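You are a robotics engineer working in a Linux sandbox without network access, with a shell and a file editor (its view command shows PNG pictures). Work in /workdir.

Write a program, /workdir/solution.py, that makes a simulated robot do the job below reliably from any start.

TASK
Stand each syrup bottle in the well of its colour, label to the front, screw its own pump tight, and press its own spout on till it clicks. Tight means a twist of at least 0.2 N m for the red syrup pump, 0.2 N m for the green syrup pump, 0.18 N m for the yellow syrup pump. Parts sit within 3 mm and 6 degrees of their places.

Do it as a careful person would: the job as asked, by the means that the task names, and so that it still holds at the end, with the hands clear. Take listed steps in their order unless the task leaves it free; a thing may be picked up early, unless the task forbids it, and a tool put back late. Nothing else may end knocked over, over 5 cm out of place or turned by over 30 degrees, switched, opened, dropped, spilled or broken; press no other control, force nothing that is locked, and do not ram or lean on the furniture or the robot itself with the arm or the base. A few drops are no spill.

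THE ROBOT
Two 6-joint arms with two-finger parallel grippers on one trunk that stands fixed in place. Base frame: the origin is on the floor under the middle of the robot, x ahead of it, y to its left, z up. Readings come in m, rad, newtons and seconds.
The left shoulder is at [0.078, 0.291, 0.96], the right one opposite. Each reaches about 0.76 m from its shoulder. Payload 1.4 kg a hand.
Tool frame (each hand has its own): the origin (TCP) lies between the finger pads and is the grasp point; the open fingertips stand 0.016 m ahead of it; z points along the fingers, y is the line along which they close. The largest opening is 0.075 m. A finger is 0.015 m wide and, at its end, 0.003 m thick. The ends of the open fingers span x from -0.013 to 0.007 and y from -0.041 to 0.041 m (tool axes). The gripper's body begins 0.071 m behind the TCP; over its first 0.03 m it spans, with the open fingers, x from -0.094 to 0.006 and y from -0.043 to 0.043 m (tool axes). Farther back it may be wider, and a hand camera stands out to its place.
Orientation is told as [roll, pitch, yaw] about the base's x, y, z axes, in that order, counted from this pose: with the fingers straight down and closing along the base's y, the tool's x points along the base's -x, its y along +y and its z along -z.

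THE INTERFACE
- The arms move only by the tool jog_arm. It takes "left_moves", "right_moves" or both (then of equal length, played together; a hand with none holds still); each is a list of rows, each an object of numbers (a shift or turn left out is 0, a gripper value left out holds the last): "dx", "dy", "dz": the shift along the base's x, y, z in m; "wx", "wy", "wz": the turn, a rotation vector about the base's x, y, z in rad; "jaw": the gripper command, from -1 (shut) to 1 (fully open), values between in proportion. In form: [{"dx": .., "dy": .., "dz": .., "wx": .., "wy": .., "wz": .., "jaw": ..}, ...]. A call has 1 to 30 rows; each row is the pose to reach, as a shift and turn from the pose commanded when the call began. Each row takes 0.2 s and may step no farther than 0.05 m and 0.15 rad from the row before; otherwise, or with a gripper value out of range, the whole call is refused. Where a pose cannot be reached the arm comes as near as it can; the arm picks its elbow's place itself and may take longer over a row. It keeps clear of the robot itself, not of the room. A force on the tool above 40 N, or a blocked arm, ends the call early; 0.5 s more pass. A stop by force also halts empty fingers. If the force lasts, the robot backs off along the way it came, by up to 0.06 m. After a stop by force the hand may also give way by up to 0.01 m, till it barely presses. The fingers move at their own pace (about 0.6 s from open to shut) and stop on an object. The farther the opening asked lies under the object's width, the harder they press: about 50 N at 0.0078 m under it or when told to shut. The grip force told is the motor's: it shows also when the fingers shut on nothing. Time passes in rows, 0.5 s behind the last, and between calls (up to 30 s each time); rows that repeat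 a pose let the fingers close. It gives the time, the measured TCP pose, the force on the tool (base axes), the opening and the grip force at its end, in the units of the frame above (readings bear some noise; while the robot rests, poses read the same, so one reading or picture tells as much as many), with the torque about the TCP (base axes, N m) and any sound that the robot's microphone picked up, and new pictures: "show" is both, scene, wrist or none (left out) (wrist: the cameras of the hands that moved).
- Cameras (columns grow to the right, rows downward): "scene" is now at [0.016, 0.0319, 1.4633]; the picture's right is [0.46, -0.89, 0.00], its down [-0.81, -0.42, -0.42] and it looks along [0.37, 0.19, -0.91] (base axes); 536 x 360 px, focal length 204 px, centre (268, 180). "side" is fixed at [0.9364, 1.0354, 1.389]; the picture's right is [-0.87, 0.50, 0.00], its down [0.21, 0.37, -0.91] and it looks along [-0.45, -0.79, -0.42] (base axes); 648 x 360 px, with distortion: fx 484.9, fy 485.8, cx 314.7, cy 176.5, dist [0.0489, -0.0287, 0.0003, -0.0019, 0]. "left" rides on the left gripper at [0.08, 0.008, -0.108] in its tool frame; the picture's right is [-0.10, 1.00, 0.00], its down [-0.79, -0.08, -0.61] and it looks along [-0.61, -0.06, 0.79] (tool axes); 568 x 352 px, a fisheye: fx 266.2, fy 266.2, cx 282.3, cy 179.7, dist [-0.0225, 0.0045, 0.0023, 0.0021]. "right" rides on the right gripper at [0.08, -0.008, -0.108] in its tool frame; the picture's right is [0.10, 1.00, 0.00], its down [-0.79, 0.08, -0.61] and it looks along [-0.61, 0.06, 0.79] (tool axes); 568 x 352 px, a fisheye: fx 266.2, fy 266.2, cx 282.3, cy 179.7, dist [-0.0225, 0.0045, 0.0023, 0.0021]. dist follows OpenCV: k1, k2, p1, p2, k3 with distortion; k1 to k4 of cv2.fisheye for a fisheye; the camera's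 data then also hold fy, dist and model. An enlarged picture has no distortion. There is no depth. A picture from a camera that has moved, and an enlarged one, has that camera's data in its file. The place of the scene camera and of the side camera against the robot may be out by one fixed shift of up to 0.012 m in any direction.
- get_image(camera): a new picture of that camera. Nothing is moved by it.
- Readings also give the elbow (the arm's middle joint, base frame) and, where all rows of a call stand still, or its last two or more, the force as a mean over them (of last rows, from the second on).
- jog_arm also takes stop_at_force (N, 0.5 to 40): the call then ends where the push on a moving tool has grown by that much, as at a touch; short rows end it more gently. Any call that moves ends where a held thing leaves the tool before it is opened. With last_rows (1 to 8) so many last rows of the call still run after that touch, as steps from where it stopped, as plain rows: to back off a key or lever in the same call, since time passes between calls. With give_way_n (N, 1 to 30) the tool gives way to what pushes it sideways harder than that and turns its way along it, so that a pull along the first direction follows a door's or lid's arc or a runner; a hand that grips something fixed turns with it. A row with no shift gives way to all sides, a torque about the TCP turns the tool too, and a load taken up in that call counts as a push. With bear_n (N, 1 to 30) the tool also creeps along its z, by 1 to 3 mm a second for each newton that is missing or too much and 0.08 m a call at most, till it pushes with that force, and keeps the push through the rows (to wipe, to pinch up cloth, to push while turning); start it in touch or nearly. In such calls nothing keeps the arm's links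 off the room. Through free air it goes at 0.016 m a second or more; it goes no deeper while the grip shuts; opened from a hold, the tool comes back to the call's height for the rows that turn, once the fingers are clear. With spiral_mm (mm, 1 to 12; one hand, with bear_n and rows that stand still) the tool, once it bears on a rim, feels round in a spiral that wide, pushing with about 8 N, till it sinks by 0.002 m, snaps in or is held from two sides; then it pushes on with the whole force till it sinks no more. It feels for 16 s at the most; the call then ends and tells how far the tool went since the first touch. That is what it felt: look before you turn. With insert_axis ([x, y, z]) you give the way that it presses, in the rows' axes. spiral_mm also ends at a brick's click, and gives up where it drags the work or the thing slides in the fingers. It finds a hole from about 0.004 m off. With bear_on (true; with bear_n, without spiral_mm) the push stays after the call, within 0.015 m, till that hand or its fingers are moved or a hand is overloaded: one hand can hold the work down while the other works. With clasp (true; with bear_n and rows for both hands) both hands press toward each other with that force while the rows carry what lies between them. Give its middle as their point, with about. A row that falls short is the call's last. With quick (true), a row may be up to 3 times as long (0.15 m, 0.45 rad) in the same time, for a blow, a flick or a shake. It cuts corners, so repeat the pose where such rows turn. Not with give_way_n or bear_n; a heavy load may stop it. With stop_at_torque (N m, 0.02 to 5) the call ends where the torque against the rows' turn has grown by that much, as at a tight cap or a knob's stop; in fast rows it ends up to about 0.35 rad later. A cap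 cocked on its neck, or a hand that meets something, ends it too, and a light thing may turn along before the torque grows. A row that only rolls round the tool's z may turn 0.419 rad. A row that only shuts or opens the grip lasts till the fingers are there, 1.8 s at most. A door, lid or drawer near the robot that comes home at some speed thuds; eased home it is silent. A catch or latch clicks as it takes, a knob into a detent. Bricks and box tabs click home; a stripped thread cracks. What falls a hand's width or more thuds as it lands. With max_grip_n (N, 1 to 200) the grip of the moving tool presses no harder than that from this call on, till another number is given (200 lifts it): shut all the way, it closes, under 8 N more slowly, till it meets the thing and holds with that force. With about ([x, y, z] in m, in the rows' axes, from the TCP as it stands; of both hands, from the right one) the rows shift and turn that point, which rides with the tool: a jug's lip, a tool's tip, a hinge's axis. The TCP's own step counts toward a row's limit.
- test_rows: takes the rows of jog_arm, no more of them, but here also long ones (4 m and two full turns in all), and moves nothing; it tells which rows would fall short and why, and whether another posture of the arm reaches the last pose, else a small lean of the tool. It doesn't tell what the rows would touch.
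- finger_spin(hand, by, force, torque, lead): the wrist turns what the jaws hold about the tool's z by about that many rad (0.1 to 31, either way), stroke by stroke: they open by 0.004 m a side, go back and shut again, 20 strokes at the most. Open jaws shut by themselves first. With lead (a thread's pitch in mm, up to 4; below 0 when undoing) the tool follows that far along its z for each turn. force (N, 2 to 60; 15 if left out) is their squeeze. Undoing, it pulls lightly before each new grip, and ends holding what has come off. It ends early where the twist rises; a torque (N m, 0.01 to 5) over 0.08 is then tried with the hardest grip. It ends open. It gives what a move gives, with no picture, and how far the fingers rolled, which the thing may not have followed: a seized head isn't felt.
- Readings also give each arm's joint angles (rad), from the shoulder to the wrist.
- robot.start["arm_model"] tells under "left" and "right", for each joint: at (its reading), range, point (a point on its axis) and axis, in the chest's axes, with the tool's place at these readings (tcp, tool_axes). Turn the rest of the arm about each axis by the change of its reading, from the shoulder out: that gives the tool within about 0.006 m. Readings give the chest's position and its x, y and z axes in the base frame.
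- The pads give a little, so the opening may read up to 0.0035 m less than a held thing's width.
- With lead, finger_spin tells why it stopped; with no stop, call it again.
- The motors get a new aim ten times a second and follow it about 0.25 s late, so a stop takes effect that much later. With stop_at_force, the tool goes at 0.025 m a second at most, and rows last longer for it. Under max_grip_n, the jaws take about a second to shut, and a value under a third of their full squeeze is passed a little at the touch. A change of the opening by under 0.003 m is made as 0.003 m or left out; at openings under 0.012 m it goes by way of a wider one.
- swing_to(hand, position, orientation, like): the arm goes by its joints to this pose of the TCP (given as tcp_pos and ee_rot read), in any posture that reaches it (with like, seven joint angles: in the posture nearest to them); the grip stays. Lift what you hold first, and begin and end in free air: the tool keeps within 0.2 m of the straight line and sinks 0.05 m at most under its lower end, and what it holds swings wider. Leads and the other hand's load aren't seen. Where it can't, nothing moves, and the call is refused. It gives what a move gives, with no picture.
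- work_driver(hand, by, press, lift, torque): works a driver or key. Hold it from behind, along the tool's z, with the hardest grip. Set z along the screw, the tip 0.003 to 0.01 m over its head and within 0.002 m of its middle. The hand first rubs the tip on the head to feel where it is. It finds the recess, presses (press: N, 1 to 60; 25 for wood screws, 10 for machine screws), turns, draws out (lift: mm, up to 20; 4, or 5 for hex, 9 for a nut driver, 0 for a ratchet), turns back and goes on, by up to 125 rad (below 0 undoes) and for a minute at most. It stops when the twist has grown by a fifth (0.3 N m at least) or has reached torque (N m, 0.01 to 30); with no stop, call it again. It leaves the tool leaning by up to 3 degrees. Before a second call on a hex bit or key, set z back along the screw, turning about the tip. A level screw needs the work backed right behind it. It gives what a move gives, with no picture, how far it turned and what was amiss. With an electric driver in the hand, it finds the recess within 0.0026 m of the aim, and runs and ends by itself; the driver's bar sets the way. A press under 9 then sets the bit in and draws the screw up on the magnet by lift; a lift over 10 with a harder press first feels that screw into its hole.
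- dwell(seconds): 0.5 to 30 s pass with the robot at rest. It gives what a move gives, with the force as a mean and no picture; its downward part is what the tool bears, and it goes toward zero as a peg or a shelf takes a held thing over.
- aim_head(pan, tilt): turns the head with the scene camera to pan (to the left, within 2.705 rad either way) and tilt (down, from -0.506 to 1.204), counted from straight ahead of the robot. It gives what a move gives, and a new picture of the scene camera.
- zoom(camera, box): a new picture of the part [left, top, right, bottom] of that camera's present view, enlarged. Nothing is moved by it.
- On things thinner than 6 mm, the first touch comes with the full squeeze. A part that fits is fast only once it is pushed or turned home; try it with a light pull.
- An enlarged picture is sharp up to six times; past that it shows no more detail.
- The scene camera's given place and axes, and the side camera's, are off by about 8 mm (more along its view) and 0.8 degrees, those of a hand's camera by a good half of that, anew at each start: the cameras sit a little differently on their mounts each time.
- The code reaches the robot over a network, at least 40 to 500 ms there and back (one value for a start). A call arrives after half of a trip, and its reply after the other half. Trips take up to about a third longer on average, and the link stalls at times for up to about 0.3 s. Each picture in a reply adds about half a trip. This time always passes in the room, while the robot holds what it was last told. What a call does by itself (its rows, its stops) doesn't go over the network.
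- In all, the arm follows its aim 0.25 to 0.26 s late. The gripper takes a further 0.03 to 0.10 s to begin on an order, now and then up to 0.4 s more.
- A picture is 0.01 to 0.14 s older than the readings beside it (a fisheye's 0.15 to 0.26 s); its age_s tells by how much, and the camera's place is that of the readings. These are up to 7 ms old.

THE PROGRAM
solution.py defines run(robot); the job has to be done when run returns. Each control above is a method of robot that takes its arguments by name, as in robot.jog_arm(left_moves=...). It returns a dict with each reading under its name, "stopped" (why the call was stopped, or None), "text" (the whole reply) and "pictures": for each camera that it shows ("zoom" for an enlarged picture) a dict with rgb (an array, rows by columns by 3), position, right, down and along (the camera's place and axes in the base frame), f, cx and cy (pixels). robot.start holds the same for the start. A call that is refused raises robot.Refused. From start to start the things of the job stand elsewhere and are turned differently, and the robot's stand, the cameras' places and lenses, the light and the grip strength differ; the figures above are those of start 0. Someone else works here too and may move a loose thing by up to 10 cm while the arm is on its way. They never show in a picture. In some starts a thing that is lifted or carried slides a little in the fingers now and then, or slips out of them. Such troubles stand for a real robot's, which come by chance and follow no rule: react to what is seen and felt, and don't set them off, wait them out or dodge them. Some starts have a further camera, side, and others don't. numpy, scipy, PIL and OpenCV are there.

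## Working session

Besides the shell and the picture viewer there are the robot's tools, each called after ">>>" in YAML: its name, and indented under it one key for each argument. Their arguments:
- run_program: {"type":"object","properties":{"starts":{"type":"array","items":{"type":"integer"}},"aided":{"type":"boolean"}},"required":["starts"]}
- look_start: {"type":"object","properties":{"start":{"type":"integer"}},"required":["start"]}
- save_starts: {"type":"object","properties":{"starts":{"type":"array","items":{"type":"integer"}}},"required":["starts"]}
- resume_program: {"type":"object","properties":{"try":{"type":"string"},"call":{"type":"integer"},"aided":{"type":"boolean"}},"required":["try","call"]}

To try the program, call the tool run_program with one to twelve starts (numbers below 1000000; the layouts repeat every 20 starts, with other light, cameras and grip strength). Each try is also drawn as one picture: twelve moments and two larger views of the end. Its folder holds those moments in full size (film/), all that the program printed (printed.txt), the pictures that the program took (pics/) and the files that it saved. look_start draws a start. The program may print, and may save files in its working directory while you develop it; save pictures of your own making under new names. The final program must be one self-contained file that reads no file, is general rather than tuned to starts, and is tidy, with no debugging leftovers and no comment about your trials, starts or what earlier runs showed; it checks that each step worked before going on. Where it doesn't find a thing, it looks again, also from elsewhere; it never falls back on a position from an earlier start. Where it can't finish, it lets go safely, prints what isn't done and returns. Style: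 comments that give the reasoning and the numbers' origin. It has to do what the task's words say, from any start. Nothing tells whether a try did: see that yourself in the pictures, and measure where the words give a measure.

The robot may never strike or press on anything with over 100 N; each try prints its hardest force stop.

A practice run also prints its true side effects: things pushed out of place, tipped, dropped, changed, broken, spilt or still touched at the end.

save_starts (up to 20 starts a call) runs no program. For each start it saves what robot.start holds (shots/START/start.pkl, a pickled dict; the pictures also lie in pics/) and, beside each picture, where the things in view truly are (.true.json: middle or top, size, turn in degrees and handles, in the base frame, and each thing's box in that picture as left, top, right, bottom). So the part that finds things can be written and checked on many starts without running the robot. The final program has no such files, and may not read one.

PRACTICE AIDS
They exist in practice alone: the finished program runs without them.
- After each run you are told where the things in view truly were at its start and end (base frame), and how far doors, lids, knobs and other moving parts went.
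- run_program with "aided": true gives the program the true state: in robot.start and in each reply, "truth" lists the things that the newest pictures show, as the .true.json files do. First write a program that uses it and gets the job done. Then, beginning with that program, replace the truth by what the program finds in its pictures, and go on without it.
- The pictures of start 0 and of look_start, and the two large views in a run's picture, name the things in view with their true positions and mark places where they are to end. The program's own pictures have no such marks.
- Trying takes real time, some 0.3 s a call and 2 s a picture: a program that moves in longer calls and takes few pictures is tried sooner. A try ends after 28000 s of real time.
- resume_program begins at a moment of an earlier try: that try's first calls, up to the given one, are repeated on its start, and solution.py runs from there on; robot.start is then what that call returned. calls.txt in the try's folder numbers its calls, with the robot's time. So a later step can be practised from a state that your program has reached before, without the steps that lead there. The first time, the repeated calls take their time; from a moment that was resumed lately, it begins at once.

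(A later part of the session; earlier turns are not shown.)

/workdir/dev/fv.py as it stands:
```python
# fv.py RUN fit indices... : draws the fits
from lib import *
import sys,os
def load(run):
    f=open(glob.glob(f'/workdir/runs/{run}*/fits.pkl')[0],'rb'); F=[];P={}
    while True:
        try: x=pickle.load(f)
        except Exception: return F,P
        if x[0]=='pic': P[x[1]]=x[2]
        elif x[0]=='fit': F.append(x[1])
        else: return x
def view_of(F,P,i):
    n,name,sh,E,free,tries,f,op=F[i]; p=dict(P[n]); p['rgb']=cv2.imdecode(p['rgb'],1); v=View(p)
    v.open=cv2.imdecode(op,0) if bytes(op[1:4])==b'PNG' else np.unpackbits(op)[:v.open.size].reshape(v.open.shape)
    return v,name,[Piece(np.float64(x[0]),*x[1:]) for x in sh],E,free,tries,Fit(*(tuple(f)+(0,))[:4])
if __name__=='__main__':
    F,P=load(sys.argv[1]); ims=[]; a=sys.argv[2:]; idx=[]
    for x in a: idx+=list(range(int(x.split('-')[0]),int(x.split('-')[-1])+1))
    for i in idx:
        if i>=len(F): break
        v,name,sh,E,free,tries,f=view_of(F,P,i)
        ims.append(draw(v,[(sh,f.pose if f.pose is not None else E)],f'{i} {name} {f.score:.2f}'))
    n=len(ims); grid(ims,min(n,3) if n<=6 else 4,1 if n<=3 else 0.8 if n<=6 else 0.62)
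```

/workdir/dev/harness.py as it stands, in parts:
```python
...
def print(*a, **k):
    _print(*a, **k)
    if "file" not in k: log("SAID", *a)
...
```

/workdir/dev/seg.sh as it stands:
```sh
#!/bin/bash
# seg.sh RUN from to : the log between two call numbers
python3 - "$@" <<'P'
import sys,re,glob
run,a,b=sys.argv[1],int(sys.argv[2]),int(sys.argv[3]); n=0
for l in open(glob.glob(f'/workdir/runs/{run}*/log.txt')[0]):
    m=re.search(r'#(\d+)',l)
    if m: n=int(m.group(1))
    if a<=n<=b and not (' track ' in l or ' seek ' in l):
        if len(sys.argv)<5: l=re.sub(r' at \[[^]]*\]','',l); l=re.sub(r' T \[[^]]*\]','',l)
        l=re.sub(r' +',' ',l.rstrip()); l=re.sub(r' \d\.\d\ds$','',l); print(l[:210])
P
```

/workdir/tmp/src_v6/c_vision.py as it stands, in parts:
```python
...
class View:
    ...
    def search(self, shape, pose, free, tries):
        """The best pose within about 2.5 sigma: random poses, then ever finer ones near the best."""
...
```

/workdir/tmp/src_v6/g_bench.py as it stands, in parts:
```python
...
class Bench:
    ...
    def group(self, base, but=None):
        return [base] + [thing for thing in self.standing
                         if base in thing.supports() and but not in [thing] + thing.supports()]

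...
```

```bash
cd /workdir/runs; grep -H MOVED 0[23]*/log.txt | awk '{print}' | grep -E "\[ *-?[0-9.]+ +-?[0-9.]+ +-?[0-9.]+ *\]" | python3 -c "
import sys,re
for l in sys.stdin:
    m=re.search(r'\[([^\]]*)\]',l); d=[float(x) for x in m.group(1).split()]
    if (d[0]**2+d[1]**2)**.5>20: print(l.strip()[:150])
" | head -30
```

```text
035_start71/log.txt:MOVED #111 corner cap [52.  0.  0.] {'centre': [0.43, -0.113, 0.398], 'size': [0.017, 0.017, 0.019], 'yaw': -90.0, 'tilt': 0, 'foo
035_start71/log.txt:MOVED #112 corner cap [-52.   0.   0.] {'centre': [0.378, -0.113, 0.398], 'size': [0.017, 0.017, 0.019], 'yaw': -90.0, 'tilt': 0, 
035_start71/log.txt:MOVED #112 corner cap [52.  0.  0.] {'centre': [0.43, -0.113, 0.398], 'size': [0.017, 0.017, 0.019], 'yaw': -90.0, 'tilt': 0, 'foo
035_start71/log.txt:MOVED #113 corner cap [-52.   0.   0.] {'centre': [0.378, -0.113, 0.398], 'size': [0.017, 0.017, 0.019], 'yaw': -90.0, 'tilt': 0, 
035_start71/log.txt:MOVED #113 corner cap [52.  0.  0.] {'centre': [0.43, -0.113, 0.398], 'size': [0.017, 0.017, 0.019], 'yaw': -90.0, 'tilt': 0, 'foo
```

```bash
cd /workdir; grep -nE "STEP|SAID|SLID" runs/045_start125/log.txt | head -12 | cut -c1-150; dev/seg.sh 045_start125 19 60 | grep -v check_load | cut -c1-150 | head -50; grep -nE -B12 -A3 "SAID" runs/045_start127/log.txt | cut -c1-150
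```

```text
81:STEP take #19 the red bottle [490.1  339.19 734.  ] left az -3 tilt 30
94:STEP into_well #31 the red bottle to the stand [549.82 103.77 739.  ] left az -48 tilt 30
134:STEP take #55 the green bottle [569.24 255.29 734.  ] left az -3 tilt 30
148:STEP into_well #68 the green bottle to the stand [486.65  46.93 739.  ] left az -48 tilt 31
187:STEP take #92 the yellow bottle [402.62 264.22 734.  ] left az -3 tilt 30
201:STEP into_well #105 the yellow bottle to the stand [423.41  -9.83 739.  ] left az -48 tilt 30
239:STEP take #129 the red pump [ 604.19 -218.43  833.  ] right az 31 tilt 45
260:STEP into_hole #147 the red pump to the rack [ 604.19 -218.43  833.  ] right az 32 tilt 45
298:STEP take #171 the red pump [ 604.86 -218.75  833.  ] right az 31 tilt 50
319:STEP into_hole #189 the red pump to the red bottle [549.82 103.75 853.  ] right az 12 tilt 50
343:SAID the red bottle is not where it was
359:STEP into_hole #207 the red pump to the red bottle [549.74 103.72 853.  ] right az 12 tilt 52
STEP take #19 the red bottle [490.1 339.19 734. ] left az -3 tilt 30
 #20 t57 l n15 to [ 221.51 -156.16 -106.13] [ 5.3 -14.74 -42.66] w64.1 F [-0.9, 0.0, -0.5]
 fit72 #21 first_look the red bottle f553 score 0.98 shown 1.00 m 0.74 d [16.09 0.24 -4.94] [ 1.76 0.69 -0.29]
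 #22 t60 l n7 to [17.59 -3.87 -3.56] [ 1.71 0.38 -0.49] w64.1 F [-2.6, 0.0, -0.1]
 fit73 #23 look the red bottle f665 score 0.83 shown 1.00 m 0.71 d [0.74 0.56 0.27] [ 0.13 -0. -0.09]
 #24 t63 l n7 to [ 22.06 0.16 -39.38] [0.47 0.31 0.31] w64.1 F [-0.5, 0.3, 0.6]
 fit74 #25 look the red bottle f557 score 0.92 shown 1.00 m 0.69 d [ 0.04 0.29 -0.03] [-0.22 -0. -0.02]
 #26 t67 l n8 to [ 22.58 -0.98 -39.12] [-0.3 -0.04 0.32] {'stop_at_force': 12} w64.1 F [-1.3, -0.2, 0.7]
 fit75 #27 look the red bottle f430 score 0.97 shown 0.98 m 0.67 d [ 0.57 -0.04 0.3 ] [ 0.05 -0.1 0.24]
 #28 t69 l n5 to [ 1. -0.57 0.47] [0. 0. 0.] w64.1 F [-1.8, 1.0, 0.0]
 #29 t71 l n3 to [0. 0. 0.] [0. 0. 0.] {'max_grip_n': 45} w47.5 F [-0.2, 0.0, 1.4]
 #30 t74 l n9 to [ 0.66 -0.04 45.02] [ 0.01 -0.18 0.08] w47.5 F [0.1, 0.1, -1.7]
 fit76 #31 check_ f459 score 1.00 shown 1.00 m 0.74 d [-0.46 0.07 0.41] [-0.27 0.46 -0.65]
STEP into_well #31 the red bottle to the stand [549.82 103.77 739. ] left az -48 tilt 30
 #32 t78 l n16 to [ 8.4 -174.91 40.42] [-12.58 -3.45 -44.74] w47.5 F [-0.5, 1.1, 0.0]
 fit77 #33 check_ f310 score 1.00 shown 1.00 m 0.71 d [-0.05 -0. 0.06] [-0.15 -0.18 -0.1 ]
 fit78 #33 first_look the stand f310 score 0.74 shown 0.80 m 0.87 d [ 4.36 -0.17 0.22] [-0.22 -0.96 -0.58]
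 #34 t82 l n11 to [ 54.31 -63.25 -21.45] [-1.26 -0.56 -1.47] w47.5 F [-2.5, 0.5, -0.1]
 fit79 #35 check_ f354 score 1.00 shown 1.00 m 0.75 d [-0.02 -0.07 0.07] [ 0.1 -0.12 -0.12]
 fit80 #35 look the stand f354 score 1.00 shown 0.59 m 0.96 d [ 1.06 -1.88 1.1 ] [0.07 0.08 0.01]
 #36 t85 l n6 to [-2.35 -1.31 -6.27] [0.61 0.98 0.67] {'stop_at_force': 12} w47.5 F [-2.4, 0.4, -0.7]
 fit81 #37 check_ f354 score 1.00 shown 1.00 m 0.68 d [-0.03 0.01 -0.12] [0.03 0.34 0.09]
 fit82 #37 look the stand f354 score 0.97 shown 0.60 m 0.95 d [ 0.1 -0.18 0.3 ] [ 0. 0.01 -0.05]
OFF the red bottle [ 0.95 -19.39 56.92] [-12.78 0.42 -0.4 ] F [-2.4 0.4 -0.7]
 #38 t89 l n8 to [ -0.79 0.09 -11.98] [-0.1 0.08 0.23] {'stop_at_force': 12} w47.5 F [-1.2, 0.7, -0.3]
 fit83 #39 check_ f353 score 1.00 shown 1.00 m 0.67 d [ 0.26 0.03 -0.19] [-0.03 0.16 0.01]
 fit84 #39 look the stand f353 score 0.95 shown 0.73 m 0.94 d [-0.13 -0.13 -0.3 ] [-0. -0.08 0.01]
OFF the red bottle [ -4.41 -18.29 44.4 ] [-12.36 1.54 -0.3 ] F [-1.2 0.7 -0.3]
 #40 t92 l n7 to [ 1.94 9.07 -7.04] [-0.38 -0.72 0.29] {'stop_at_force': 12} w47.5 F [0.8, 0.4, -0.3]
 fit85 #41 check_ f354 score 1.00 shown 1.00 m 0.68 d [-0.14 -0.02 0.09] [ 0.03 -0.01 -0.02]
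 fit86 #41 look the stand f354 score 0.95 shown 0.72 m 0.93 d [-0.52 2.92 0.69] [ 0.07 -0.09 0.27]
OFF the red bottle [ -4.37 -12.3 33.68] [-12.48 1.37 0.48] F [ 0.8 0.4 -0.3]
 #42 t99 l n25 to [ 4.3 30.31 -6.07] [-0.23 -0.65 -0.14] {'stop_at_force': 12} w47.5 F [1.6, -3.8, -0.4]
 #43 t101 l n9 to [ 0. 0. -8.] [0. 0. 0.] {'stop_at_force': 12} w47.5 F [0.1, -2.3, 0.9]
 #44 t106 l n20 to [ -0.55 -10.35 -7.18] [ 6.99 -0.4 0.09] {'stop_at_force': 12} w47.5 F [-2.8, -2.5, 0.2]
 #45 t110 l n15 to [ -0.76 -14.25 -7.33] [ 4.99 -0.28 0.07] {'stop_at_force': 12} w47.5 F [-1.7, 0.4, 0.3]
 #46 t113 l n13 to [-0.53 -9.89 -9.54] [ 1. -0.06 0.01] {'stop_at_force': 12} w47.5 F [-5.0, 2.3, 7.4]
 fit87 #47 check_ f352 score 1.00 shown 1.00 m 0.69 d [-0.08 -0.03 0.1 ] [-0.01 -0.19 -0.08]
 fit88 #47 look the stand f352 score 1.00 shown 0.62 m 0.95 d [-0.08 -2.25 -0.98] [-0.05 0.35 -0.41]
OFF the red bottle [0.65 0.12 1.14] [-1.37 -0.45 0.41] F [-5. 2.3 7.4]
 #48 t117 l n3 to [0. 0. 0.] [0. 0. 0.] w64.4 F [-0.5, 0.3, -0.4]
 #49 t120 l n10 to [-33.24 33.88 83.66] [-1.33 0.02 -0.02] w64.4 F [2.0, -1.1, 0.4]
 fit89 #50 look the stand f464 score 0.87 shown 0.91 m 0.93 d [-0.81 2.68 1.98] [-0.05 -0.13 0.27]
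 fit90 #51 look the red bottle f848 score 1.00 shown 1.00 m 0.86 d [-0.24 0.47 0.75] [0.08 0.26 0.09]
SEEN the red bottle [ -0.65 85.59 -27.25] yaw 0.1
 #52 t125 l n17 to [-294.22 359.98 102.46] [ 1.35 17.15 87.47] w64.4 F [-1.2, -0.3, -1.6]
STEP take #55 the green bottle [569.24 255.29 734. ] left az -3 tilt 30
 #56 t133 l n19 to [ 298.19 -242.86 -106.94] [ 4.94 -13.33 -43.27] w64.4 F [-1.2, 0.3, 0.4]
 fit98 #57 first_look the green bottle f556 score 1.00 shown 1.00 m 0.67 d [-2.22 1.16 -1.68] [ 0.27 0.19 -0.24]
 #58 t136 l n7 to [-1.1 0.75 -2.06] [ 0.52 -0.15 -0.47] w64.4 F [0.1, 0.6, 0.1]
1034-  #767 t1522 l n5 to [0.34 1.64 0.31] [0. 0. 0.]  at [482.7 -94.7 767.6] w44.4 F [1.0, -0.4, -0.1] T [0.0, 0.01, 0.01]  
1035-  #768 t1524 l n5 to [0.11 0.88 0.88] [0. 0. 0.]  at [481.3 -92.  764.3] w44.4 F [1.9, -1.6, -0.9] T [0.01, 0.03, -0.01]  
1036-  #769 t1526 l n7 to [ 1.09 -1.01  3.19] [0. 0. 0.]  at [484.  -94.6 768.3] w44.4 F [-0.1, 1.2, 0.2] T [0.03, 0.0, 0.0]  
1037-  #770 t1527 l n5 to [-0.8   0.81  0.39] [0. 0. 0.]  at [484.1 -94.7 768.5] w44.4 F [-0.9, 1.3, -0.9] T [0.0, -0.01, 0.01]  
1038-  #771 t1529 l n3 to [0. 0. 0.] [0. 0. 0.] {'max_grip_n': 45} at [484.2 -94.7 768.8] w26.4 F [0.6, -0.7, 0.8] T [-0.01, -0.01, 0.03]  
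1039-  #772 t1531 l n6 to [ 1.42 -1.87 20.56] [-0.23 -0.28  0.04]  at [486.  -95.2 789.3] w26.4 F [0.0, -0.5, -1.5] T [-0.02, 0.01, 0.07]  
1040-  fit481 #773 check_  f1210 score 0.92 shown 0.59 m 0.95 d [-0.14  0.04  0.94] [ 0.2   0.26 -0.22] 0.12s
1041-STEP set_down #773 the green spout to None [445. 375. 734.] left az -55 tilt 30
1042-  #774 t1543 l n30 to [-57.9  476.96  52.73] [  0.45  -0.73 -18.86]  at [427.3 384.2 846.4] w26.4 F [-1.0, 0.5, 1.2] T [0.02, 0.05, 0.04]  
1043-  #775 t1544 l n1 to [0. 0. 0.] [0. 0. 0.]  at [427.6 384.2 846.3] w26.4 F [-0.2, 0.4, 0.1] T [0.03, 0.02, -0.04]  
1044-  fit482 #776 check_  f576 score 1.00 shown 0.56 m 0.99 d [-0.1  -0.2  -0.07] [-0.04 -0.01  0.26] 0.11s
1045-  fit483 #776 first_look the stand f576 score 0.08 shown 0.34 m 0.22 d [-1.61  6.73 -0.81] [ 1.47  0.5  -1.6 ] 0.72s
1046:SAID the stand is not where it was
1047-  #777 t1548 l n13 to [-51.41 -66.84  42.33] [-0.93  1.65 55.3 ]  at [375.7 314.  886.2] w26.4 F [1.9, 1.5, -0.3] T [-0.03, 0.01, -0.01]  
1048-  fit484 #780 seek the stand f600 score 0.93 shown 1.00 m 0.85 d [0.14 0.53 0.46] [-0.27  0.23 -0.  ] 1.02s
1049-  fit485 #780 seek the stand f600 score 0.93 shown 1.00 m 0.85 d [-0.71 -0.89  0.45] [-0.27  0.24 -0.04] 0.98s
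--
1176-  fit557 #862 look the red pump f878 score 0.98 shown 0.85 m 0.93 d [ 0.16 -0.17 -0.24] [ 0.09  0.23 -0.  ] 0.16s
1177-OFF the red spout [-0.16  0.34  1.46] [ 0.21  0.68 -0.15] F [ 0.  -0.2  3.1]
1178-STEP press_home #862 the red spout to the red pump [445.72 195.34 878.  ] left az -17 tilt 30
1179-  #863 t1712 l n8 to [-3.65  1.43 -6.1 ] [0.46 0.92 0.23]  at [446.4 192.5 908.6] w26.4 F [-0.6, 0.0, 10.7] T [0.02, 0.0, -0.03]  
1180-  #864 t1715 l n8 to [-4.7   1.35 -4.89] [0.36 1.26 0.01]  at [447.3 193.6 906.9] w26.4 F [-3.3, 0.0, 16.1] T [0.0, -0.03, 0.05]  {'heard': 'snap
1181-  #865 t1718 l n15 to [11.47 -3.24 12.02] [-0.87 -3.11 -0.03]  at [448.1 192.8 909.1] w26.4 F [-0.5, -0.4, 2.1] T [-0.07, -0.04, 0.0]  
1182-  #866 t1720 l n3 to [0. 0. 0.] [0. 0. 0.]  at [445.5 194.6 907.4] w44.4 F [0.0, -0.3, 1.1] T [-0.04, 0.0, -0.01]  
1183-  #867 t1722 l n10 to [-38.01  12.7   80.82] [-0.35 -0.99  0.01]  at [406.  208.1 986.4] w44.4 F [0.4, 0.8, 0.5] T [-0.03, -0.03, 0.01]  
1184-  fit558 #868 look the stand f552 score 0.86 shown 0.99 m 0.85 d [-0.01 -0.17  2.4 ] [-0.09 -0.43 -0.16] 1.15s
1185-  fit559 #869 look the red spout f1496 score 0.98 shown 1.00 m 0.95 d [-0.   -0.14 -0.07] [-0.11 -0.18 -0.27] 0.15s
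1186-SEEN the red spout [ 0.04 -0.22 33.97] yaw -0.3
1187-  #870 t1727 l n13 to [-181.16  289.4    20.64] [-3.68 13.95 56.07]  at [ 223.7  499.4 1006.6] w44.4 F [-1.2, -1.2, -1.3] T [0.02, 0.01, 0.02]  
1188:SAID All three bottles are done.
```

```bash
cd /workdir; grep -nE -B7 -A1 "SAID the left arm" runs/045_start130/log.txt | cut -c1-170
```

```text
496-SEEN the red pump [  0.36   0.27 104.46] yaw 165.0
497-  #306 t653 l n3 to [0. 0. 0.] [0. 0. 0.] {'max_grip_n': 45} at [441.9 245.2 866. ] w32.8 F [-0.3, -0.8, 1.5] T [-0.09, 0.0, 0.0]  
498-  #307 t655 l n29 to [-1.72  3.55 -3.24] [ -1.4    3.25 -79.86] {'stop_at_torque': 0.25} at [442.2 246.3 866. ] w32.8 F [-1.9, 0.7, -0.6] T [0.01, -0.09, 0.05] stoppe
499-  #308 t656 l n4 to [-0.89 -0.18 -1.43] [ 0.29  0.94 -1.46]  at [442.9 245.9 866. ] w32.8 F [-2.0, 0.1, 1.4] T [-0.06, -0.13, 0.18]  
500-  #309 t658 l n4 to [0.05 0.01 0.1 ] [-0.04  0.03 -1.5 ]  at [442.6 246.3 865.8] w32.8 F [-1.5, -0.2, 5.9] T [-0.13, -0.13, 0.31]  
501-  #310 t659 l n4 to [0.05 0.01 0.1 ] [-0.03  0.03 -1.5 ]  at [442.1 246.3 865.9] w32.8 F [-0.4, -1.1, 4.7] T [-0.16, -0.1, 0.59]  
502-  #311 t661 l n3 to [0. 0. 0.] [0. 0. 0.]  at [442.1 246.7 865.8] w49.0 F [0.1, 0.1, -0.5] T [0.02, 0.0, 0.02]  
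503:SAID the left arm does not reach far enough
504-  #312 t662 l n3 to [0. 0. 0.] [0. 0. 0.]  at [442.  246.7 865.7] w49.0 F [0.1, -0.4, 0.7] T [0.02, 0.01, 0.01]  
--
765-  #524 t1095 l n4 to [-0.13  0.1  -0.11] [ 0.02  0.07 -1.5 ]  at [444.  164.7 865.8] w32.0 F [-3.3, 0.0, 3.4] T [0.23, 0.07, 0.39]  
766-  #525 t1096 l n4 to [-0.12  0.1  -0.11] [ 0.02  0.07 -1.5 ]  at [444.1 165.  865.9] w32.0 F [-2.7, -0.3, 4.0] T [0.24, 0.01, 0.39]  
767-  #526 t1098 l n4 to [-0.12  0.1  -0.11] [ 0.02  0.07 -1.5 ]  at [444.2 164.9 865.8] w32.0 F [-3.6, -0.5, 4.2] T [0.21, 0.01, 0.42]  
768-  #527 t1100 l n4 to [-0.12  0.1  -0.11] [ 0.02  0.07 -1.5 ]  at [444.  164.6 865.9] w32.0 F [-1.9, 0.1, 3.8] T [0.18, -0.02, 0.37]  
769-  #528 t1101 l n4 to [-0.12  0.1  -0.11] [ 0.02  0.07 -1.5 ]  at [444.6 164.7 865.9] w32.0 F [-2.6, 0.0, 3.5] T [0.18, -0.07, 0.39]  
770-  #529 t1103 l n4 to [-0.12  0.1  -0.11] [ 0.02  0.07 -1.5 ]  at [444.6 165.5 866. ] w32.0 F [-0.6, -0.6, 7.6] T [0.29, -0.06, 0.47]  
771-  #530 t1105 l n3 to [0. 0. 0.] [0. 0. 0.]  at [445.  165.2 866.3] w49.3 F [0.2, 0.0, 0.4] T [0.01, 0.01, -0.04]  
772:SAID the left arm does not reach far enough
773-  #531 t1106 l n3 to [0. 0. 0.] [0. 0. 0.]  at [445.1 165.2 866.4] w49.3 F [-0.1, 0.2, -0.1] T [-0.04, -0.01, -0.02]  
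--
806-  #560 t1157 l n5 to [0.15 1.3  0.68] [0. 0. 0.]  at [445.5 159.9 865.4] w49.3 F [0.8, -0.6, 0.0] T [-0.01, -0.01, -0.01]  
807-  #561 t1158 l n3 to [0. 0. 0.] [0. 0. 0.] {'max_grip_n': 45} at [445.4 160.1 865.4] w32.8 F [-0.7, 0.0, -0.1] T [0.02, -0.01, -0.01]  
808-  #562 t1160 l n28 to [-1.64  2.09 -3.71] [ -0.86   0.29 -79.72] {'stop_at_torque': 0.25} at [443.4 159.9 864.7] w32.8 F [-1.5, 1.1, -0.5] T [0.06, -0.03, 0.04] stopp
809-  #563 t1161 l n4 to [2.15 0.93 0.28] [ 0.84 -0.18 -1.51]  at [443.8 159.7 864.7] w32.8 F [-3.0, 0.3, 0.2] T [-0.06, -0.04, 0.15]  
810-  #564 t1162 l n4 to [0.01 0.03 0.04] [-0.03  0.   -1.5 ]  at [443.5 160.8 864.9] w32.8 F [0.3, -2.1, 3.9] T [0.05, 0.12, 0.43]  
811-  #565 t1164 l n4 to [0.02 0.03 0.04] [-0.03  0.   -1.5 ]  at [443.6 161.3 864.9] w32.8 F [0.5, -2.6, 3.0] T [0.04, 0.15, 0.66]  
812-  #566 t1166 l n3 to [0. 0. 0.] [0. 0. 0.]  at [443.6 161.1 864.9] w48.6 F [0.4, 0.4, 0.2] T [-0.01, -0.01, 0.01]  
813:SAID the left arm does not reach far enough
814-  #567 t1167 l n3 to [0. 0. 0.] [0. 0. 0.]  at [443.6 161.1 864.9] w48.6 F [-0.2, 0.8, -0.4] T [0.01, -0.01, -0.02]  
```

```bash
cd /workdir; sed -n '309,314p' runs/045_start130/calls.txt | cut -c1-300; dev/seg.sh 045_start130 296 316 x | cut -c1-230; dev/seg.sh 045_start125 189 232 | grep -v check_ | cut -c1-150
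```

```text
309 657.7 s jog_arm
310 659.2 s jog_arm
311 660.8 s jog_arm
312 662.1 s jog_arm
313 664.6 s jog_arm
314 668.0 s jog_arm
 #296 t638 l n4 to [-0.12 0.09 -0.16] [-0. 0.07 -1.5 ] at [440. 249.1 865.5] w32.8 F [-0.1, -1.4, 3.7] T [0.19, 0.1, 0.34]
 #297 t639 l n4 to [-0.12 0.09 -0.16] [-0. 0.07 -1.5 ] at [440. 249.1 865.5] w32.8 F [-1.4, -1.6, 2.6] T [0.1, 0.0, 0.37]
 #298 t641 l n4 to [-0.12 0.09 -0.16] [-0.01 0.07 -1.5 ] at [440.3 249.2 865.4] w32.8 F [-1.3, -0.4, 0.3] T [0.07, -0.02, 0.38]
 #299 t642 l n4 to [-0.12 0.09 -0.16] [-0.01 0.07 -1.5 ] at [440.1 249.1 865.2] w32.8 F [-0.9, -0.3, 1.0] T [0.07, 0.02, 0.35]
 #300 t644 l n4 to [-0.12 0.09 -0.16] [-0.01 0.07 -1.5 ] at [440.5 249.6 865.5] w32.8 F [-2.9, -0.7, 0.6] T [0.09, -0.07, 0.35]
 #301 t645 l n4 to [-0.11 0.08 -0.16] [-0.01 0.07 -1.5 ] at [440.1 249.1 865.3] w32.8 F [-0.4, -0.6, 3.6] T [0.13, -0.04, 0.42]
 #302 t647 l n3 to [0. 0. 0.] [0. 0. 0.] at [441.6 249.3 865. ] w48.6 F [0.0, 0.1, 0.1] T [-0.02, 0.07, 0.06]
 #303 t650 l n14 to [ 0.38 -2.08 1.62] [ 0.42 -1.89 65.85] at [441.7 245.2 865.9] w48.6 F [-1.0, 0.2, -0.2] T [-0.02, 0.02, -0.01]
 fit275 #304 look the stand f388 score 0.88 shown 0.56 m 0.78 d [-0.1 0.33 -0. ] [ 0.03 -0.27 -0. ]
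 fit276 #305 look the red pump f939 score 0.92 shown 1.00 m 0.89 d [-0.16 -0.05 -0.52] [ 0.21 -0.2 -0. ]
SEEN the red pump [ 0.36 0.27 104.46] yaw 165.0
 #306 t653 l n3 to [0. 0. 0.] [0. 0. 0.] {'max_grip_n': 45} at [441.9 245.2 866. ] w32.8 F [-0.3, -0.8, 1.5] T [-0.09, 0.0, 0.0]
 #307 t655 l n29 to [-1.72 3.55 -3.24] [ -1.4 3.25 -79.86] {'stop_at_torque': 0.25} at [442.2 246.3 866. ] w32.8 F [-1.9, 0.7, -0.6] T [0.01, -0.09, 0.05] stopped in row 4 (left hand): the torque grew by the am
 #308 t656 l n4 to [-0.89 -0.18 -1.43] [ 0.29 0.94 -1.46] at [442.9 245.9 866. ] w32.8 F [-2.0, 0.1, 1.4] T [-0.06, -0.13, 0.18]
 #309 t658 l n4 to [0.05 0.01 0.1 ] [-0.04 0.03 -1.5 ] at [442.6 246.3 865.8] w32.8 F [-1.5, -0.2, 5.9] T [-0.13, -0.13, 0.31]
 #310 t659 l n4 to [0.05 0.01 0.1 ] [-0.03 0.03 -1.5 ] at [442.1 246.3 865.9] w32.8 F [-0.4, -1.1, 4.7] T [-0.16, -0.1, 0.59]
 #311 t661 l n3 to [0. 0. 0.] [0. 0. 0.] at [442.1 246.7 865.8] w49.0 F [0.1, 0.1, -0.5] T [0.02, 0.0, 0.02]
SAID the left arm does not reach far enough
 #312 t662 l n3 to [0. 0. 0.] [0. 0. 0.] at [442. 246.7 865.7] w49.0 F [0.1, -0.4, 0.7] T [0.02, 0.01, 0.01]
 #313 t665 l n9 to [-30.39 -23.48 81.33] [-0.02 0.01 0.01] at [411.3 222.7 943.5] w49.0 F [0.1, 1.0, -1.1] T [0.01, -0.03, -0.05]
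 #314 t668 l n13 to [-189.09 285.45 53.84] [-6.36 7.98 0.85] at [221.6 509.1 998.8] w49.0 F [0.5, -0.7, -0.5] T [-0.01, -0.02, -0.02]
STEP into_hole #189 the red pump to the red bottle [549.82 103.75 853. ] right az 12 tilt 50
 #190 t397 r n22 to [-230.2 275.21 -37.91] [ 8.08 -5.29 -18.91] w32.9 F [-0.9, 0.3, 1.0]
 fit193 #191 first_look the stand f402 score 0.92 shown 0.58 m 0.82 d [-11.89 1.83 -4.72] [-0.24 2.44 -0.46]
 #192 t401 r n9 to [35.14 17.68 -1.63] [ 1.68 1.69 -0.43] w32.9 F [-0.8, -2.1, -0.5]
 fit199 #193 look the stand f426 score 0.92 shown 0.48 m 0.81 d [0.66 0.47 0.5 ] [ 0.08 -0.04 0.06]
 fit205 #194 look the red bottle f550 score 0.98 shown 0.73 m 0.70 d [0.01 0.17 0.05] [-0. -0.08 -0.36]
 #195 t410 r n30 to [100.02 14.25 68.39] [-0.15 0.49 0.31] w32.9 F [-1.7, -2.3, -1.7]
 #196 t412 r n6 to [ 15.38 12.79 -10. ] [0. 0. 0.] w32.9 F [-2.3, -2.5, -0.7]
 #197 t415 r n9 to [ 1.95 1.06 -14.91] [ 0.15 -1.23 0.21] w32.9 F [0.4, 0.8, -0.2]
 #198 t417 r n5 to [1.04 0.84 1.35] [0. 0. 0.] w32.9 F [-2.6, -2.7, -0.7]
 #199 t420 r n13 to [ 11.11 9.15 -41.97] [-2.65 3.1 0.16] {'stop_at_force': 8} w32.9 F [-2.4, -2.0, -0.3]
 fit207 #200 look the red bottle f529 score 0.39 shown 0.42 m 0.32 d [ 2.7 -0.98 1.43] [-0.03 0.06 0.4 ]
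SAID the red bottle is not where it was
 #201 t422 r n5 to [-4.28 -3.3 12.61] [ 0.8 -1.03 -0.12] w32.9 F [2.2, 3.1, 0.4]
 fit209 #202 look the red bottle f529 score 0.68 shown 0.45 m 0.56 d [ 2.13 -0.67 2.36] [ 0.03 -0.04 -0.52]
 #203 t425 r n8 to [-8.28 -9.28 40.08] [ 1.9 -2.35 -0.65] w32.9 F [-0.4, -0.8, -1.0]
 #204 t430 r n18 to [-146.47 -418.07 -82.91] [ -5.36 10.9 -11.55] w32.9 F [-0.7, -1.2, 1.1]
STEP into_hole #207 the red pump to the red bottle [549.74 103.72 853. ] right az 12 tilt 52
 #208 t446 r n19 to [-28.19 378.77 29.27] [ 5.19 -11.64 11.74] w32.9 F [-0.9, -1.2, -0.3]
 fit221 #209 first_look the stand f407 score 0.96 shown 0.57 m 0.84 d [-4.34 0.55 -3.17] [-0.23 0.33 0.85]
 #210 t450 r n9 to [36.71 8.88 -2.56] [0.19 0.56 0.25] w32.9 F [-0.9, -0.7, -0.4]
 fit227 #211 look the stand f434 score 0.98 shown 0.53 m 0.84 d [1.29 0.82 0.2 ] [ 0.12 -0.1 0.09]
 fit229 #212 look the red bottle f549 score 0.96 shown 0.55 m 0.71 d [-0.04 0.03 -0.07] [-0.02 -0.1 -0.2 ]
 #213 t460 r n30 to [137.04 31.58 73.35] [-0.08 0.04 0.23] w32.9 F [-1.2, 0.7, 0.5]
 #214 t461 r n5 to [ 0. 0. -13.33] [0. 0. 0.] w32.9 F [0.1, 0.4, 0.7]
 #215 t464 r n8 to [ 2.73 2.64 -13.48] [ 0.07 -0.36 -0.09] w32.9 F [-0.3, -0.7, 0.8]
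 #216 t467 r n14 to [ 11.47 9.7 -42.87] [-3.08 3.56 0.19] {'stop_at_force': 8} w32.9 F [-2.9, -2.1, 0.1]
 fit231 #217 look the red bottle f527 score 0.34 shown 0.41 m 0.29 d [ 1.72 -0.49 3.13] [-0.02 0.02 0.43]
SAID the red bottle is not where it was
 #218 t469 r n5 to [-4.62 -4.44 11.73] [ 1.06 -0.54 0.03] w32.9 F [2.7, 2.6, -0.5]
 fit233 #219 look the red bottle f528 score 0.67 shown 0.43 m 0.54 d [ 3.73 -1.12 3.17] [ 0.06 -0.06 -0.96]
 #220 t472 r n8 to [ -7.41 -10.52 40.96] [ 2.18 -2.4 -1.07] w32.9 F [-1.1, -0.1, -1.3]
 #221 t477 r n18 to [-146.72 -418.14 -82.98] [ -5.53 10.97 -11.51] w32.9 F [0.3, 0.1, 0.7]
STEP into_hole #224 the red pump to the rack [ 604.86 -218.75 833. ] right az 31 tilt 52
 #225 t491 r n9 to [85.08 25.57 27.43] [ 0.33 -4.25 31.39] w32.9 F [-0.9, 0.5, -0.2]
 fit245 #226 first_look the rack f393 score 0.98 shown 0.82 m 0.86 d [ 2.69 -9.45 -6.58] [-1.82 -1.8 1.12]
 #227 t495 r n11 to [68.11 34.95 14.78] [-1.48 -1.44 1.27] w32.9 F [-2.1, 0.1, -0.8]
 fit247 #228 look the rack f430 score 0.95 shown 0.52 m 0.89 d [-0.58 2.85 0.44] [0.09 0.05 0.35]
 #229 t500 r n17 to [67.62 43.07 19.07] [ 0.04 0.54 -0.41] w32.9 F [-2.6, -0.3, -1.3]
 #230 t502 r n8 to [ -0.84 -0.32 -14.9 ] [-0.84 1.56 -0.37] w32.9 F [-1.7, 0.0, -0.8]
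 #231 t505 r n11 to [ 0.06 -0.64 -38.13] [-0.29 -0.12 -0.04] {'stop_at_force': 8} w32.9 F [0.1, -1.3, 1.2]
 fit249 #232 look the rack f412 score 0.90 shown 0.60 m 0.86 d [-0.35 0.88 0.45] [0.2 0.16 0.02]
OFF the red pump [-2.69 -0.59 63.89] [-0.36 1.09 -0.27] F [ 0.1 -1.3 1.2]
```

```bash
cd /workdir; cat > solution.py <<'P'
def run(robot):
    print(robot.start["text"][:600])
    r = robot.jog_arm(left_moves=[{"jaw": 2*49/75-1}]*3)
    print(r["text"][:900])
P
```

```text
(no output)
```

>>> resume_program:
  try: "045_start130"
  call: 310

```text
start 130: the program ran to its end; ended at 661 s after 1 calls; force stops 0; side effects: none; picture: runs/046_start130/film.png
truly, at the start (base frame, m): syrup stand middle [0.445, 0.164, 0.749], turned -87.0 degrees; red syrup bottle middle [0.423, 0.465, 0.794], turned -97.0 degrees; green syrup bottle middle [0.497, 0.375, 0.794], turned -97.0 degrees; yellow syrup bottle middle [0.329, 0.396, 0.794], turned -97.0 degrees; red syrup pump middle [0.527, -0.135, 0.807], turned -93.0 degrees; red pump spout middle [0.358, -0.043, 0.745], turned -93.0 degrees; green syrup pump middle [0.357, -0.127, 0.807], turned -93.0 degrees; green pump spout middle [0.443, -0.047, 0.745], turned -93.0 degrees; yellow syrup pump middle [0.442, -0.131, 0.807], turned -93.0 degrees; yellow pump spout middle [0.528, -0.051, 0.745], turned -93.0 degrees; syrup bottle tray middle [0.418, 0.425, 0.735], turned -97.0 degrees; syrup pump tray middle [0.444, -0.089, 0.781], turned -93.0 degrees; syrup bar leaflet middle [0.704, 0.207, 0.863], turned -92.0 degrees
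truly, at the end (base frame, m): syrup stand middle [0.445, 0.164, 0.749], turned -87.0 degrees; red syrup bottle middle [0.441, 0.248, 0.799], turned -90.0 degrees; green syrup bottle middle [0.446, 0.163, 0.799], turned -88.0 degrees; yellow syrup bottle middle [0.45, 0.078, 0.799], turned -87.0 degrees; red syrup pump middle [0.441, 0.248, 0.818], turned -105.0 degrees; red pump spout middle [0.358, -0.043, 0.745], turned -92.0 degrees; green syrup pump middle [0.357, -0.127, 0.807], turned -92.0 degrees; green pump spout middle [0.443, -0.047, 0.745], turned -92.0 degrees; yellow syrup pump middle [0.441, -0.131, 0.807], turned -92.0 degrees; yellow pump spout middle [0.527, -0.05, 0.745], turned -92.0 degrees; syrup bottle tray middle [0.418, 0.425, 0.736], turned -97.0 degrees; syrup bar leaflet middle [0.704, 0.207, 0.863], turned -92.0 degrees; syrup pump tray middle [0.443, -0.089, 0.781], turned -93.0 degrees; small yellow t-shirt middle [0.737, 0.548, 0.764], its own corners (two of the hem, then the upper outer ends) [[0.667, 0.548, 0.732], [0.724, 0.548, 0.731], [0.765, 0.455, 0.731], [0.677, 0.63, 0.735]], the middle of its top edge [0.828, 0.542, 0.732], 21% lying open
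time_s: 659.2
left_tcp_pos: [0.442, 0.2464, 0.866]
left_ee_rot: [-0.016, -0.456, 0.725]
left_force: [-1.0, -0.8, 5.4]
left_mean force: [-0.64, -0.94, 4.87]
left_ft_torque: [-0.13, -0.11, 0.58]
left_grip_width: 0.0328
left_gripper_force: 50.1
left_joint angles: [0.204, 0.351, 0.0, 1.878, 0.614, 1.92, 0.873]
left_elbow: [0.168, 0.2768, 1.2081]
right_tcp_pos: [0.2212, -0.5005, 1.001]
right_ee_rot: [0.005, -0.267, -0.709]
right_force: [-0.6, 0.7, 0.8]
right_mean force: [0.12, 0.23, -0.18]
right_ft_torque: [0.01, -0.01, -0.04]
right_grip_width: 0.04
right_gripper_force: 0.1
right_joint angles: [-0.
time_s: 660.8
left_tcp_pos: [0.4418, 0.2468, 0.8661]
left_ee_rot: [-0.014, -0.456, 0.726]
left_force: [0.8, -0.5, 0.7]
left_mean force: [0.25, -0.3, 1.14]
left_ft_torque: [-0.03, -0.02, 0.0]
left_grip_width: 0.049
left_gripper_force: 0.0
left_joint angles: [0.204, 0.351, 0.0, 1.878, 0.616, 1.922, 0.874]
left_elbow: [0.168, 0.2768, 1.2081]
left hand out of reach, approached as far as the arm can: row 1 (row 1: the arm can't take that pose from this posture; short by 0.0 m and 0.07 rad)
right_tcp_pos: [0.2213, -0.5005, 1.001]
right_ee_rot: [0.005, -0.267, -0.709]
right_force: [-0.3, 0.3, -0.2]
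right_mean force: [0.21, 0.24, -0.02]
right_ft_torque: [0.04, 0.01, 0.02]
right_grip_width: 0.04
right_gripper_force: 0.1
right_joint angles: [-0.897, -0.131, 0.0, 1.852, 1.159, 1.517, -0.183]
right_elbow: [0.051, -0.2888, 1.2221]
left joints allow a turn about the tool's z of: [3.142, -1.047]
chest
```

```bash
cd /workdir/dev; python3 fv.py 045_start125 205 207 209 231; grep -nE "STEP|SAID|SLID" ../runs/045_start125/log.txt | sed -n '7,24p' | cut -c1-150;  ./seg.sh 045_start125 262 310 | grep -v check_ | cut -c1-150
```

```text
239:STEP take #129 the red pump [ 604.19 -218.43  833.  ] right az 31 tilt 45
260:STEP into_hole #147 the red pump to the rack [ 604.19 -218.43  833.  ] right az 32 tilt 45
298:STEP take #171 the red pump [ 604.86 -218.75  833.  ] right az 31 tilt 50
319:STEP into_hole #189 the red pump to the red bottle [549.82 103.75 853.  ] right az 12 tilt 50
343:SAID the red bottle is not where it was
359:STEP into_hole #207 the red pump to the red bottle [549.74 103.72 853.  ] right az 12 tilt 52
378:SAID the red bottle is not where it was
394:STEP into_hole #224 the red pump to the rack [ 604.86 -218.75  833.  ] right az 31 tilt 52
432:STEP take #248 the green pump [ 435.34 -222.23  833.  ] right az 1 tilt 35
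453:STEP into_hole #266 the green pump to the green bottle [486.55  46.86 853.  ] right az 41 tilt 35
511:STEP tighten #300 the green pump
666:STEP take #436 the yellow pump [ 520.95 -220.5   833.  ] right az 1 tilt 30
687:STEP into_hole #454 the yellow pump to the yellow bottle [423.33  -9.86 853.  ] right az 42 tilt 29
744:STEP tighten #487 the yellow pump
896:STEP take #621 the red pump [ 606.49 -218.42  833.  ] right az 31 tilt 50
918:STEP into_hole #640 the red pump to the red bottle [549.95 103.63 853.  ] right az 12 tilt 50
967:STEP tighten #670 the red pump
1117:STEP take #802 the red spout [ 447.49 -139.28  734.  ] left az -19 tilt 40
 fit273 #262 look the rack f519 score 0.88 shown 0.38 m 0.88 d [ 0.16 -0.61 1.6 ] [-0.17 -0.38 0.09]
 #263 t558 r n8 to [ 0.49 -0.65 40.14] [-0.29 -0.43 0.06] w32.9 F [0.3, 0.0, -0.4]
 fit275 #264 look the rack f527 score 0.82 shown 0.51 m 0.88 d [-0.11 0.44 0.38] [-0.14 -0.05 0.02]
 #265 t561 r n8 to [-0.21 0.59 39.58] [-0.16 -0.11 0. ] w32.9 F [-0.2, -0.4, -0.3]
STEP into_hole #266 the green pump to the green bottle [486.55 46.86 853. ] right az 41 tilt 35
 #267 t565 r n12 to [-78.18 154.29 -36.51] [-0.35 -5.94 40.42] w32.9 F [-0.3, 0.5, 1.3]
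 fit278 #268 first_look the stand f472 score 0.91 shown 0.77 m 0.83 d [-11.78 0.23 0.69] [-0.43 1.97 0.46]
 #269 t571 r n21 to [100.5 98.27 61.21] [1.52 1.89 1. ] w32.9 F [2.2, 1.6, 1.3]
 fit280 #270 look the stand f500 score 1.00 shown 0.39 m 0.90 d [-1.02 -0. 1.7 ] [-0.04 0.26 0.09]
 fit282 #271 look the green bottle f539 score 0.74 shown 0.56 m 0.67 d [ 0.16 0.09 -0.01] [-0.01 -0.03 0.09]
 #272 t576 r n9 to [14.2 14.21 4.02] [ 0.74 0.48 -0.31] w32.9 F [-2.5, -2.0, -1.4]
 #273 t578 r n9 to [ -1.78 -0.17 -17.12] [-0.63 0.86 0.13] w32.9 F [-0.9, -0.3, 0.0]
 fit284 #274 look the stand f497 score 0.96 shown 0.35 m 0.88 d [-0.46 -0.3 -1.15] [-0.05 -0.01 -0.11]
 fit286 #275 look the green bottle f538 score 0.74 shown 0.42 m 0.68 d [ 0.14 0.11 -0.07] [-0.02 -0.03 -0.03]
OFF the green pump [ -9.2 -6.27 110.34] [ 2.83 -3.34 0.22] F [-0.9 -0.3 0. ]
 #276 t582 r n5 to [ 1.42 0.36 -1.27] [0. 0. 0.] w32.9 F [-1.3, -0.9, -1.0]
 #277 t585 r n12 to [ 5.91 4.93 -43.91] [-1.4 1.52 -0.1 ] {'stop_at_force': 8} w32.9 F [-1.8, -1.0, -0.5]
 fit288 #278 look the stand f482 score 0.97 shown 0.46 m 0.86 d [ 0.1 0.24 -0.15] [ 0. 0.14 -0.11]
 fit290 #279 look the green bottle f533 score 0.72 shown 0.75 m 0.61 d [ 0.1 0.37 -0.36] [-0.01 -0.02 0.16]
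OFF the green pump [-2.76 -1.43 64.38] [ 1.36 -1.64 0.09] F [-1.8 -1. -0.5]
 #280 t589 r n9 to [ 3.69 1.97 -29.59] [-1.12 1.34 0.07] {'stop_at_force': 8} w32.9 F [0.9, 0.9, 0.8]
 fit292 #281 look the stand f469 score 0.97 shown 0.49 m 0.87 d [-0.26 0.15 -0.16] [ 0.03 -0.01 -0.25]
 fit294 #282 look the green bottle f530 score 0.77 shown 0.94 m 0.62 d [ 0.13 0.47 -0.43] [ 0.07 -0.12 0.06]
OFF the green pump [-0.51 0.06 37.1 ] [0.21 0. 0.14] F [0.9 0.9 0.8]
 #283 t593 r n7 to [ 0.92 0.55 -16.88] [-0.26 -0.04 -0.18] {'stop_at_force': 8} w32.9 F [0.6, 0.1, 0.6]
 fit296 #284 look the stand f459 score 1.00 shown 0.47 m 0.88 d [-0.32 -0.52 0.11] [-0.08 0.05 -0.06]
 fit298 #285 look the green bottle f526 score 0.82 shown 0.87 m 0.70 d [ 0.13 0.21 -0.1 ] [ 0.06 -0.12 -0.01]
OFF the green pump [ 0.79 0.99 19.99] [0.1 0.15 0.23] F [0.6 0.1 0.6]
 #286 t596 r n7 to [-0.79 -0.99 -6.99] [0. 0. 0.] w32.9 F [-0.2, -0.6, 0.6]
 fit300 #287 look the stand f452 score 0.90 shown 0.45 m 0.87 d [0.21 0.2 0.17] [-0.02 0.15 0.01]
 fit302 #288 look the green bottle f526 score 0.85 shown 0.74 m 0.75 d [-0.04 0.29 -0.2 ] [ 0.03 -0.12 0.07]
 #289 t600 r n6 to [-0.06 -0.52 -4.82] [0. 0. 0.] w32.9 F [0.3, -0.7, -0.1]
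 fit304 #290 look the stand f450 score 0.87 shown 0.44 m 0.85 d [ 0.43 -0.92 0.18] [ 0.04 0.04 -0.17]
 fit306 #291 look the green bottle f526 score 0.88 shown 0.61 m 0.78 d [0.17 0.66 0.02] [ 0.02 -0.02 -0.05]
 #292 t605 r n17 to [ 0.17 -0.1 -13. ] [0. 0. 0.] {'stop_at_force': 8} w32.9 F [-1.7, -0.9, 4.2] stopped in row 14 (right hand): the force on the tool
 fit308 #293 look the stand f442 score 0.78 shown 0.43 m 0.80 d [-0.03 -0.33 0.29] [ 0. -0.03 0.05]
 fit310 #294 look the green bottle f525 score 0.85 shown 0.56 m 0.77 d [-0.24 0.55 0.24] [ 0.02 0.08 -0.52]
 #295 t608 r n3 to [0. 0. 0.] [0. 0. 0.] w49.0 F [1.1, 1.0, -0.3]
 #296 t611 r n10 to [-38.73 -34.89 73.47] [-0. 0. -0.02] w49.0 F [1.8, 1.2, 0.8]
 #297 t615 r n19 to [-223.95 -508.52 53.32] [ 0.57 27.54 -79.13] w49.0 F [-0.7, 0.8, -0.7]
STEP tighten #300 the green pump
 #301 t624 l n23 to [ 150.31 -471.13 -93.89] [ 8.49 -17.77 -31.1 ] w48.8 F [1.7, -0.1, 0.7]
 fit316 #302 first_look the stand f400 score 0.79 shown 0.97 m 0.77 d [-1.92 -1.58 -0.06] [-0.07 0.21 -0.11]
 #303 t628 l n11 to [57.94 10.21 39.38] [0.41 0.01 0.14] w48.8 F [-2.2, 2.0, -0.2]
 fit317 #304 look the stand f440 score 0.81 shown 0.84 m 0.70 d [-1.68 2.07 -0.86] [-0.31 0.2 0.15]
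 fit318 #305 look the green pump f1452 score 0.75 shown 1.00 m 0.86 d [ 0.49 -0.05 -0.3 ] [ 0.29 0.01 -0. ]
 #306 t632 l n7 to [ 24.9 7.6 -39.21] [ 0.53 1.65 -0.58] w48.8 F [-2.1, 1.0, -0.1]
 fit319 #307 look the stand f374 score 0.80 shown 0.87 m 0.69 d [ 0.48 -1.27 -0.07] [ 0.04 -0.24 0.03]
 fit320 #308 look the green pump f1255 score 0.88 shown 1.00 m 0.90 d [ 0.42 0.21 -0.15] [0.23 0.02 0. ]
 #309 t636 l n8 to [ 26.94 2.1 -36.97] [-0.4 -0.31 -0.13] {'stop_at_force': 12} w48.8 F [-1.3, 1.0, -0.8]
 fit321 #310 look the stand f341 score 0.80 shown 0.71 m 0.68 d [ 0.19 -1.22 -0.18] [-0.02 -0.43 -0.06]
```

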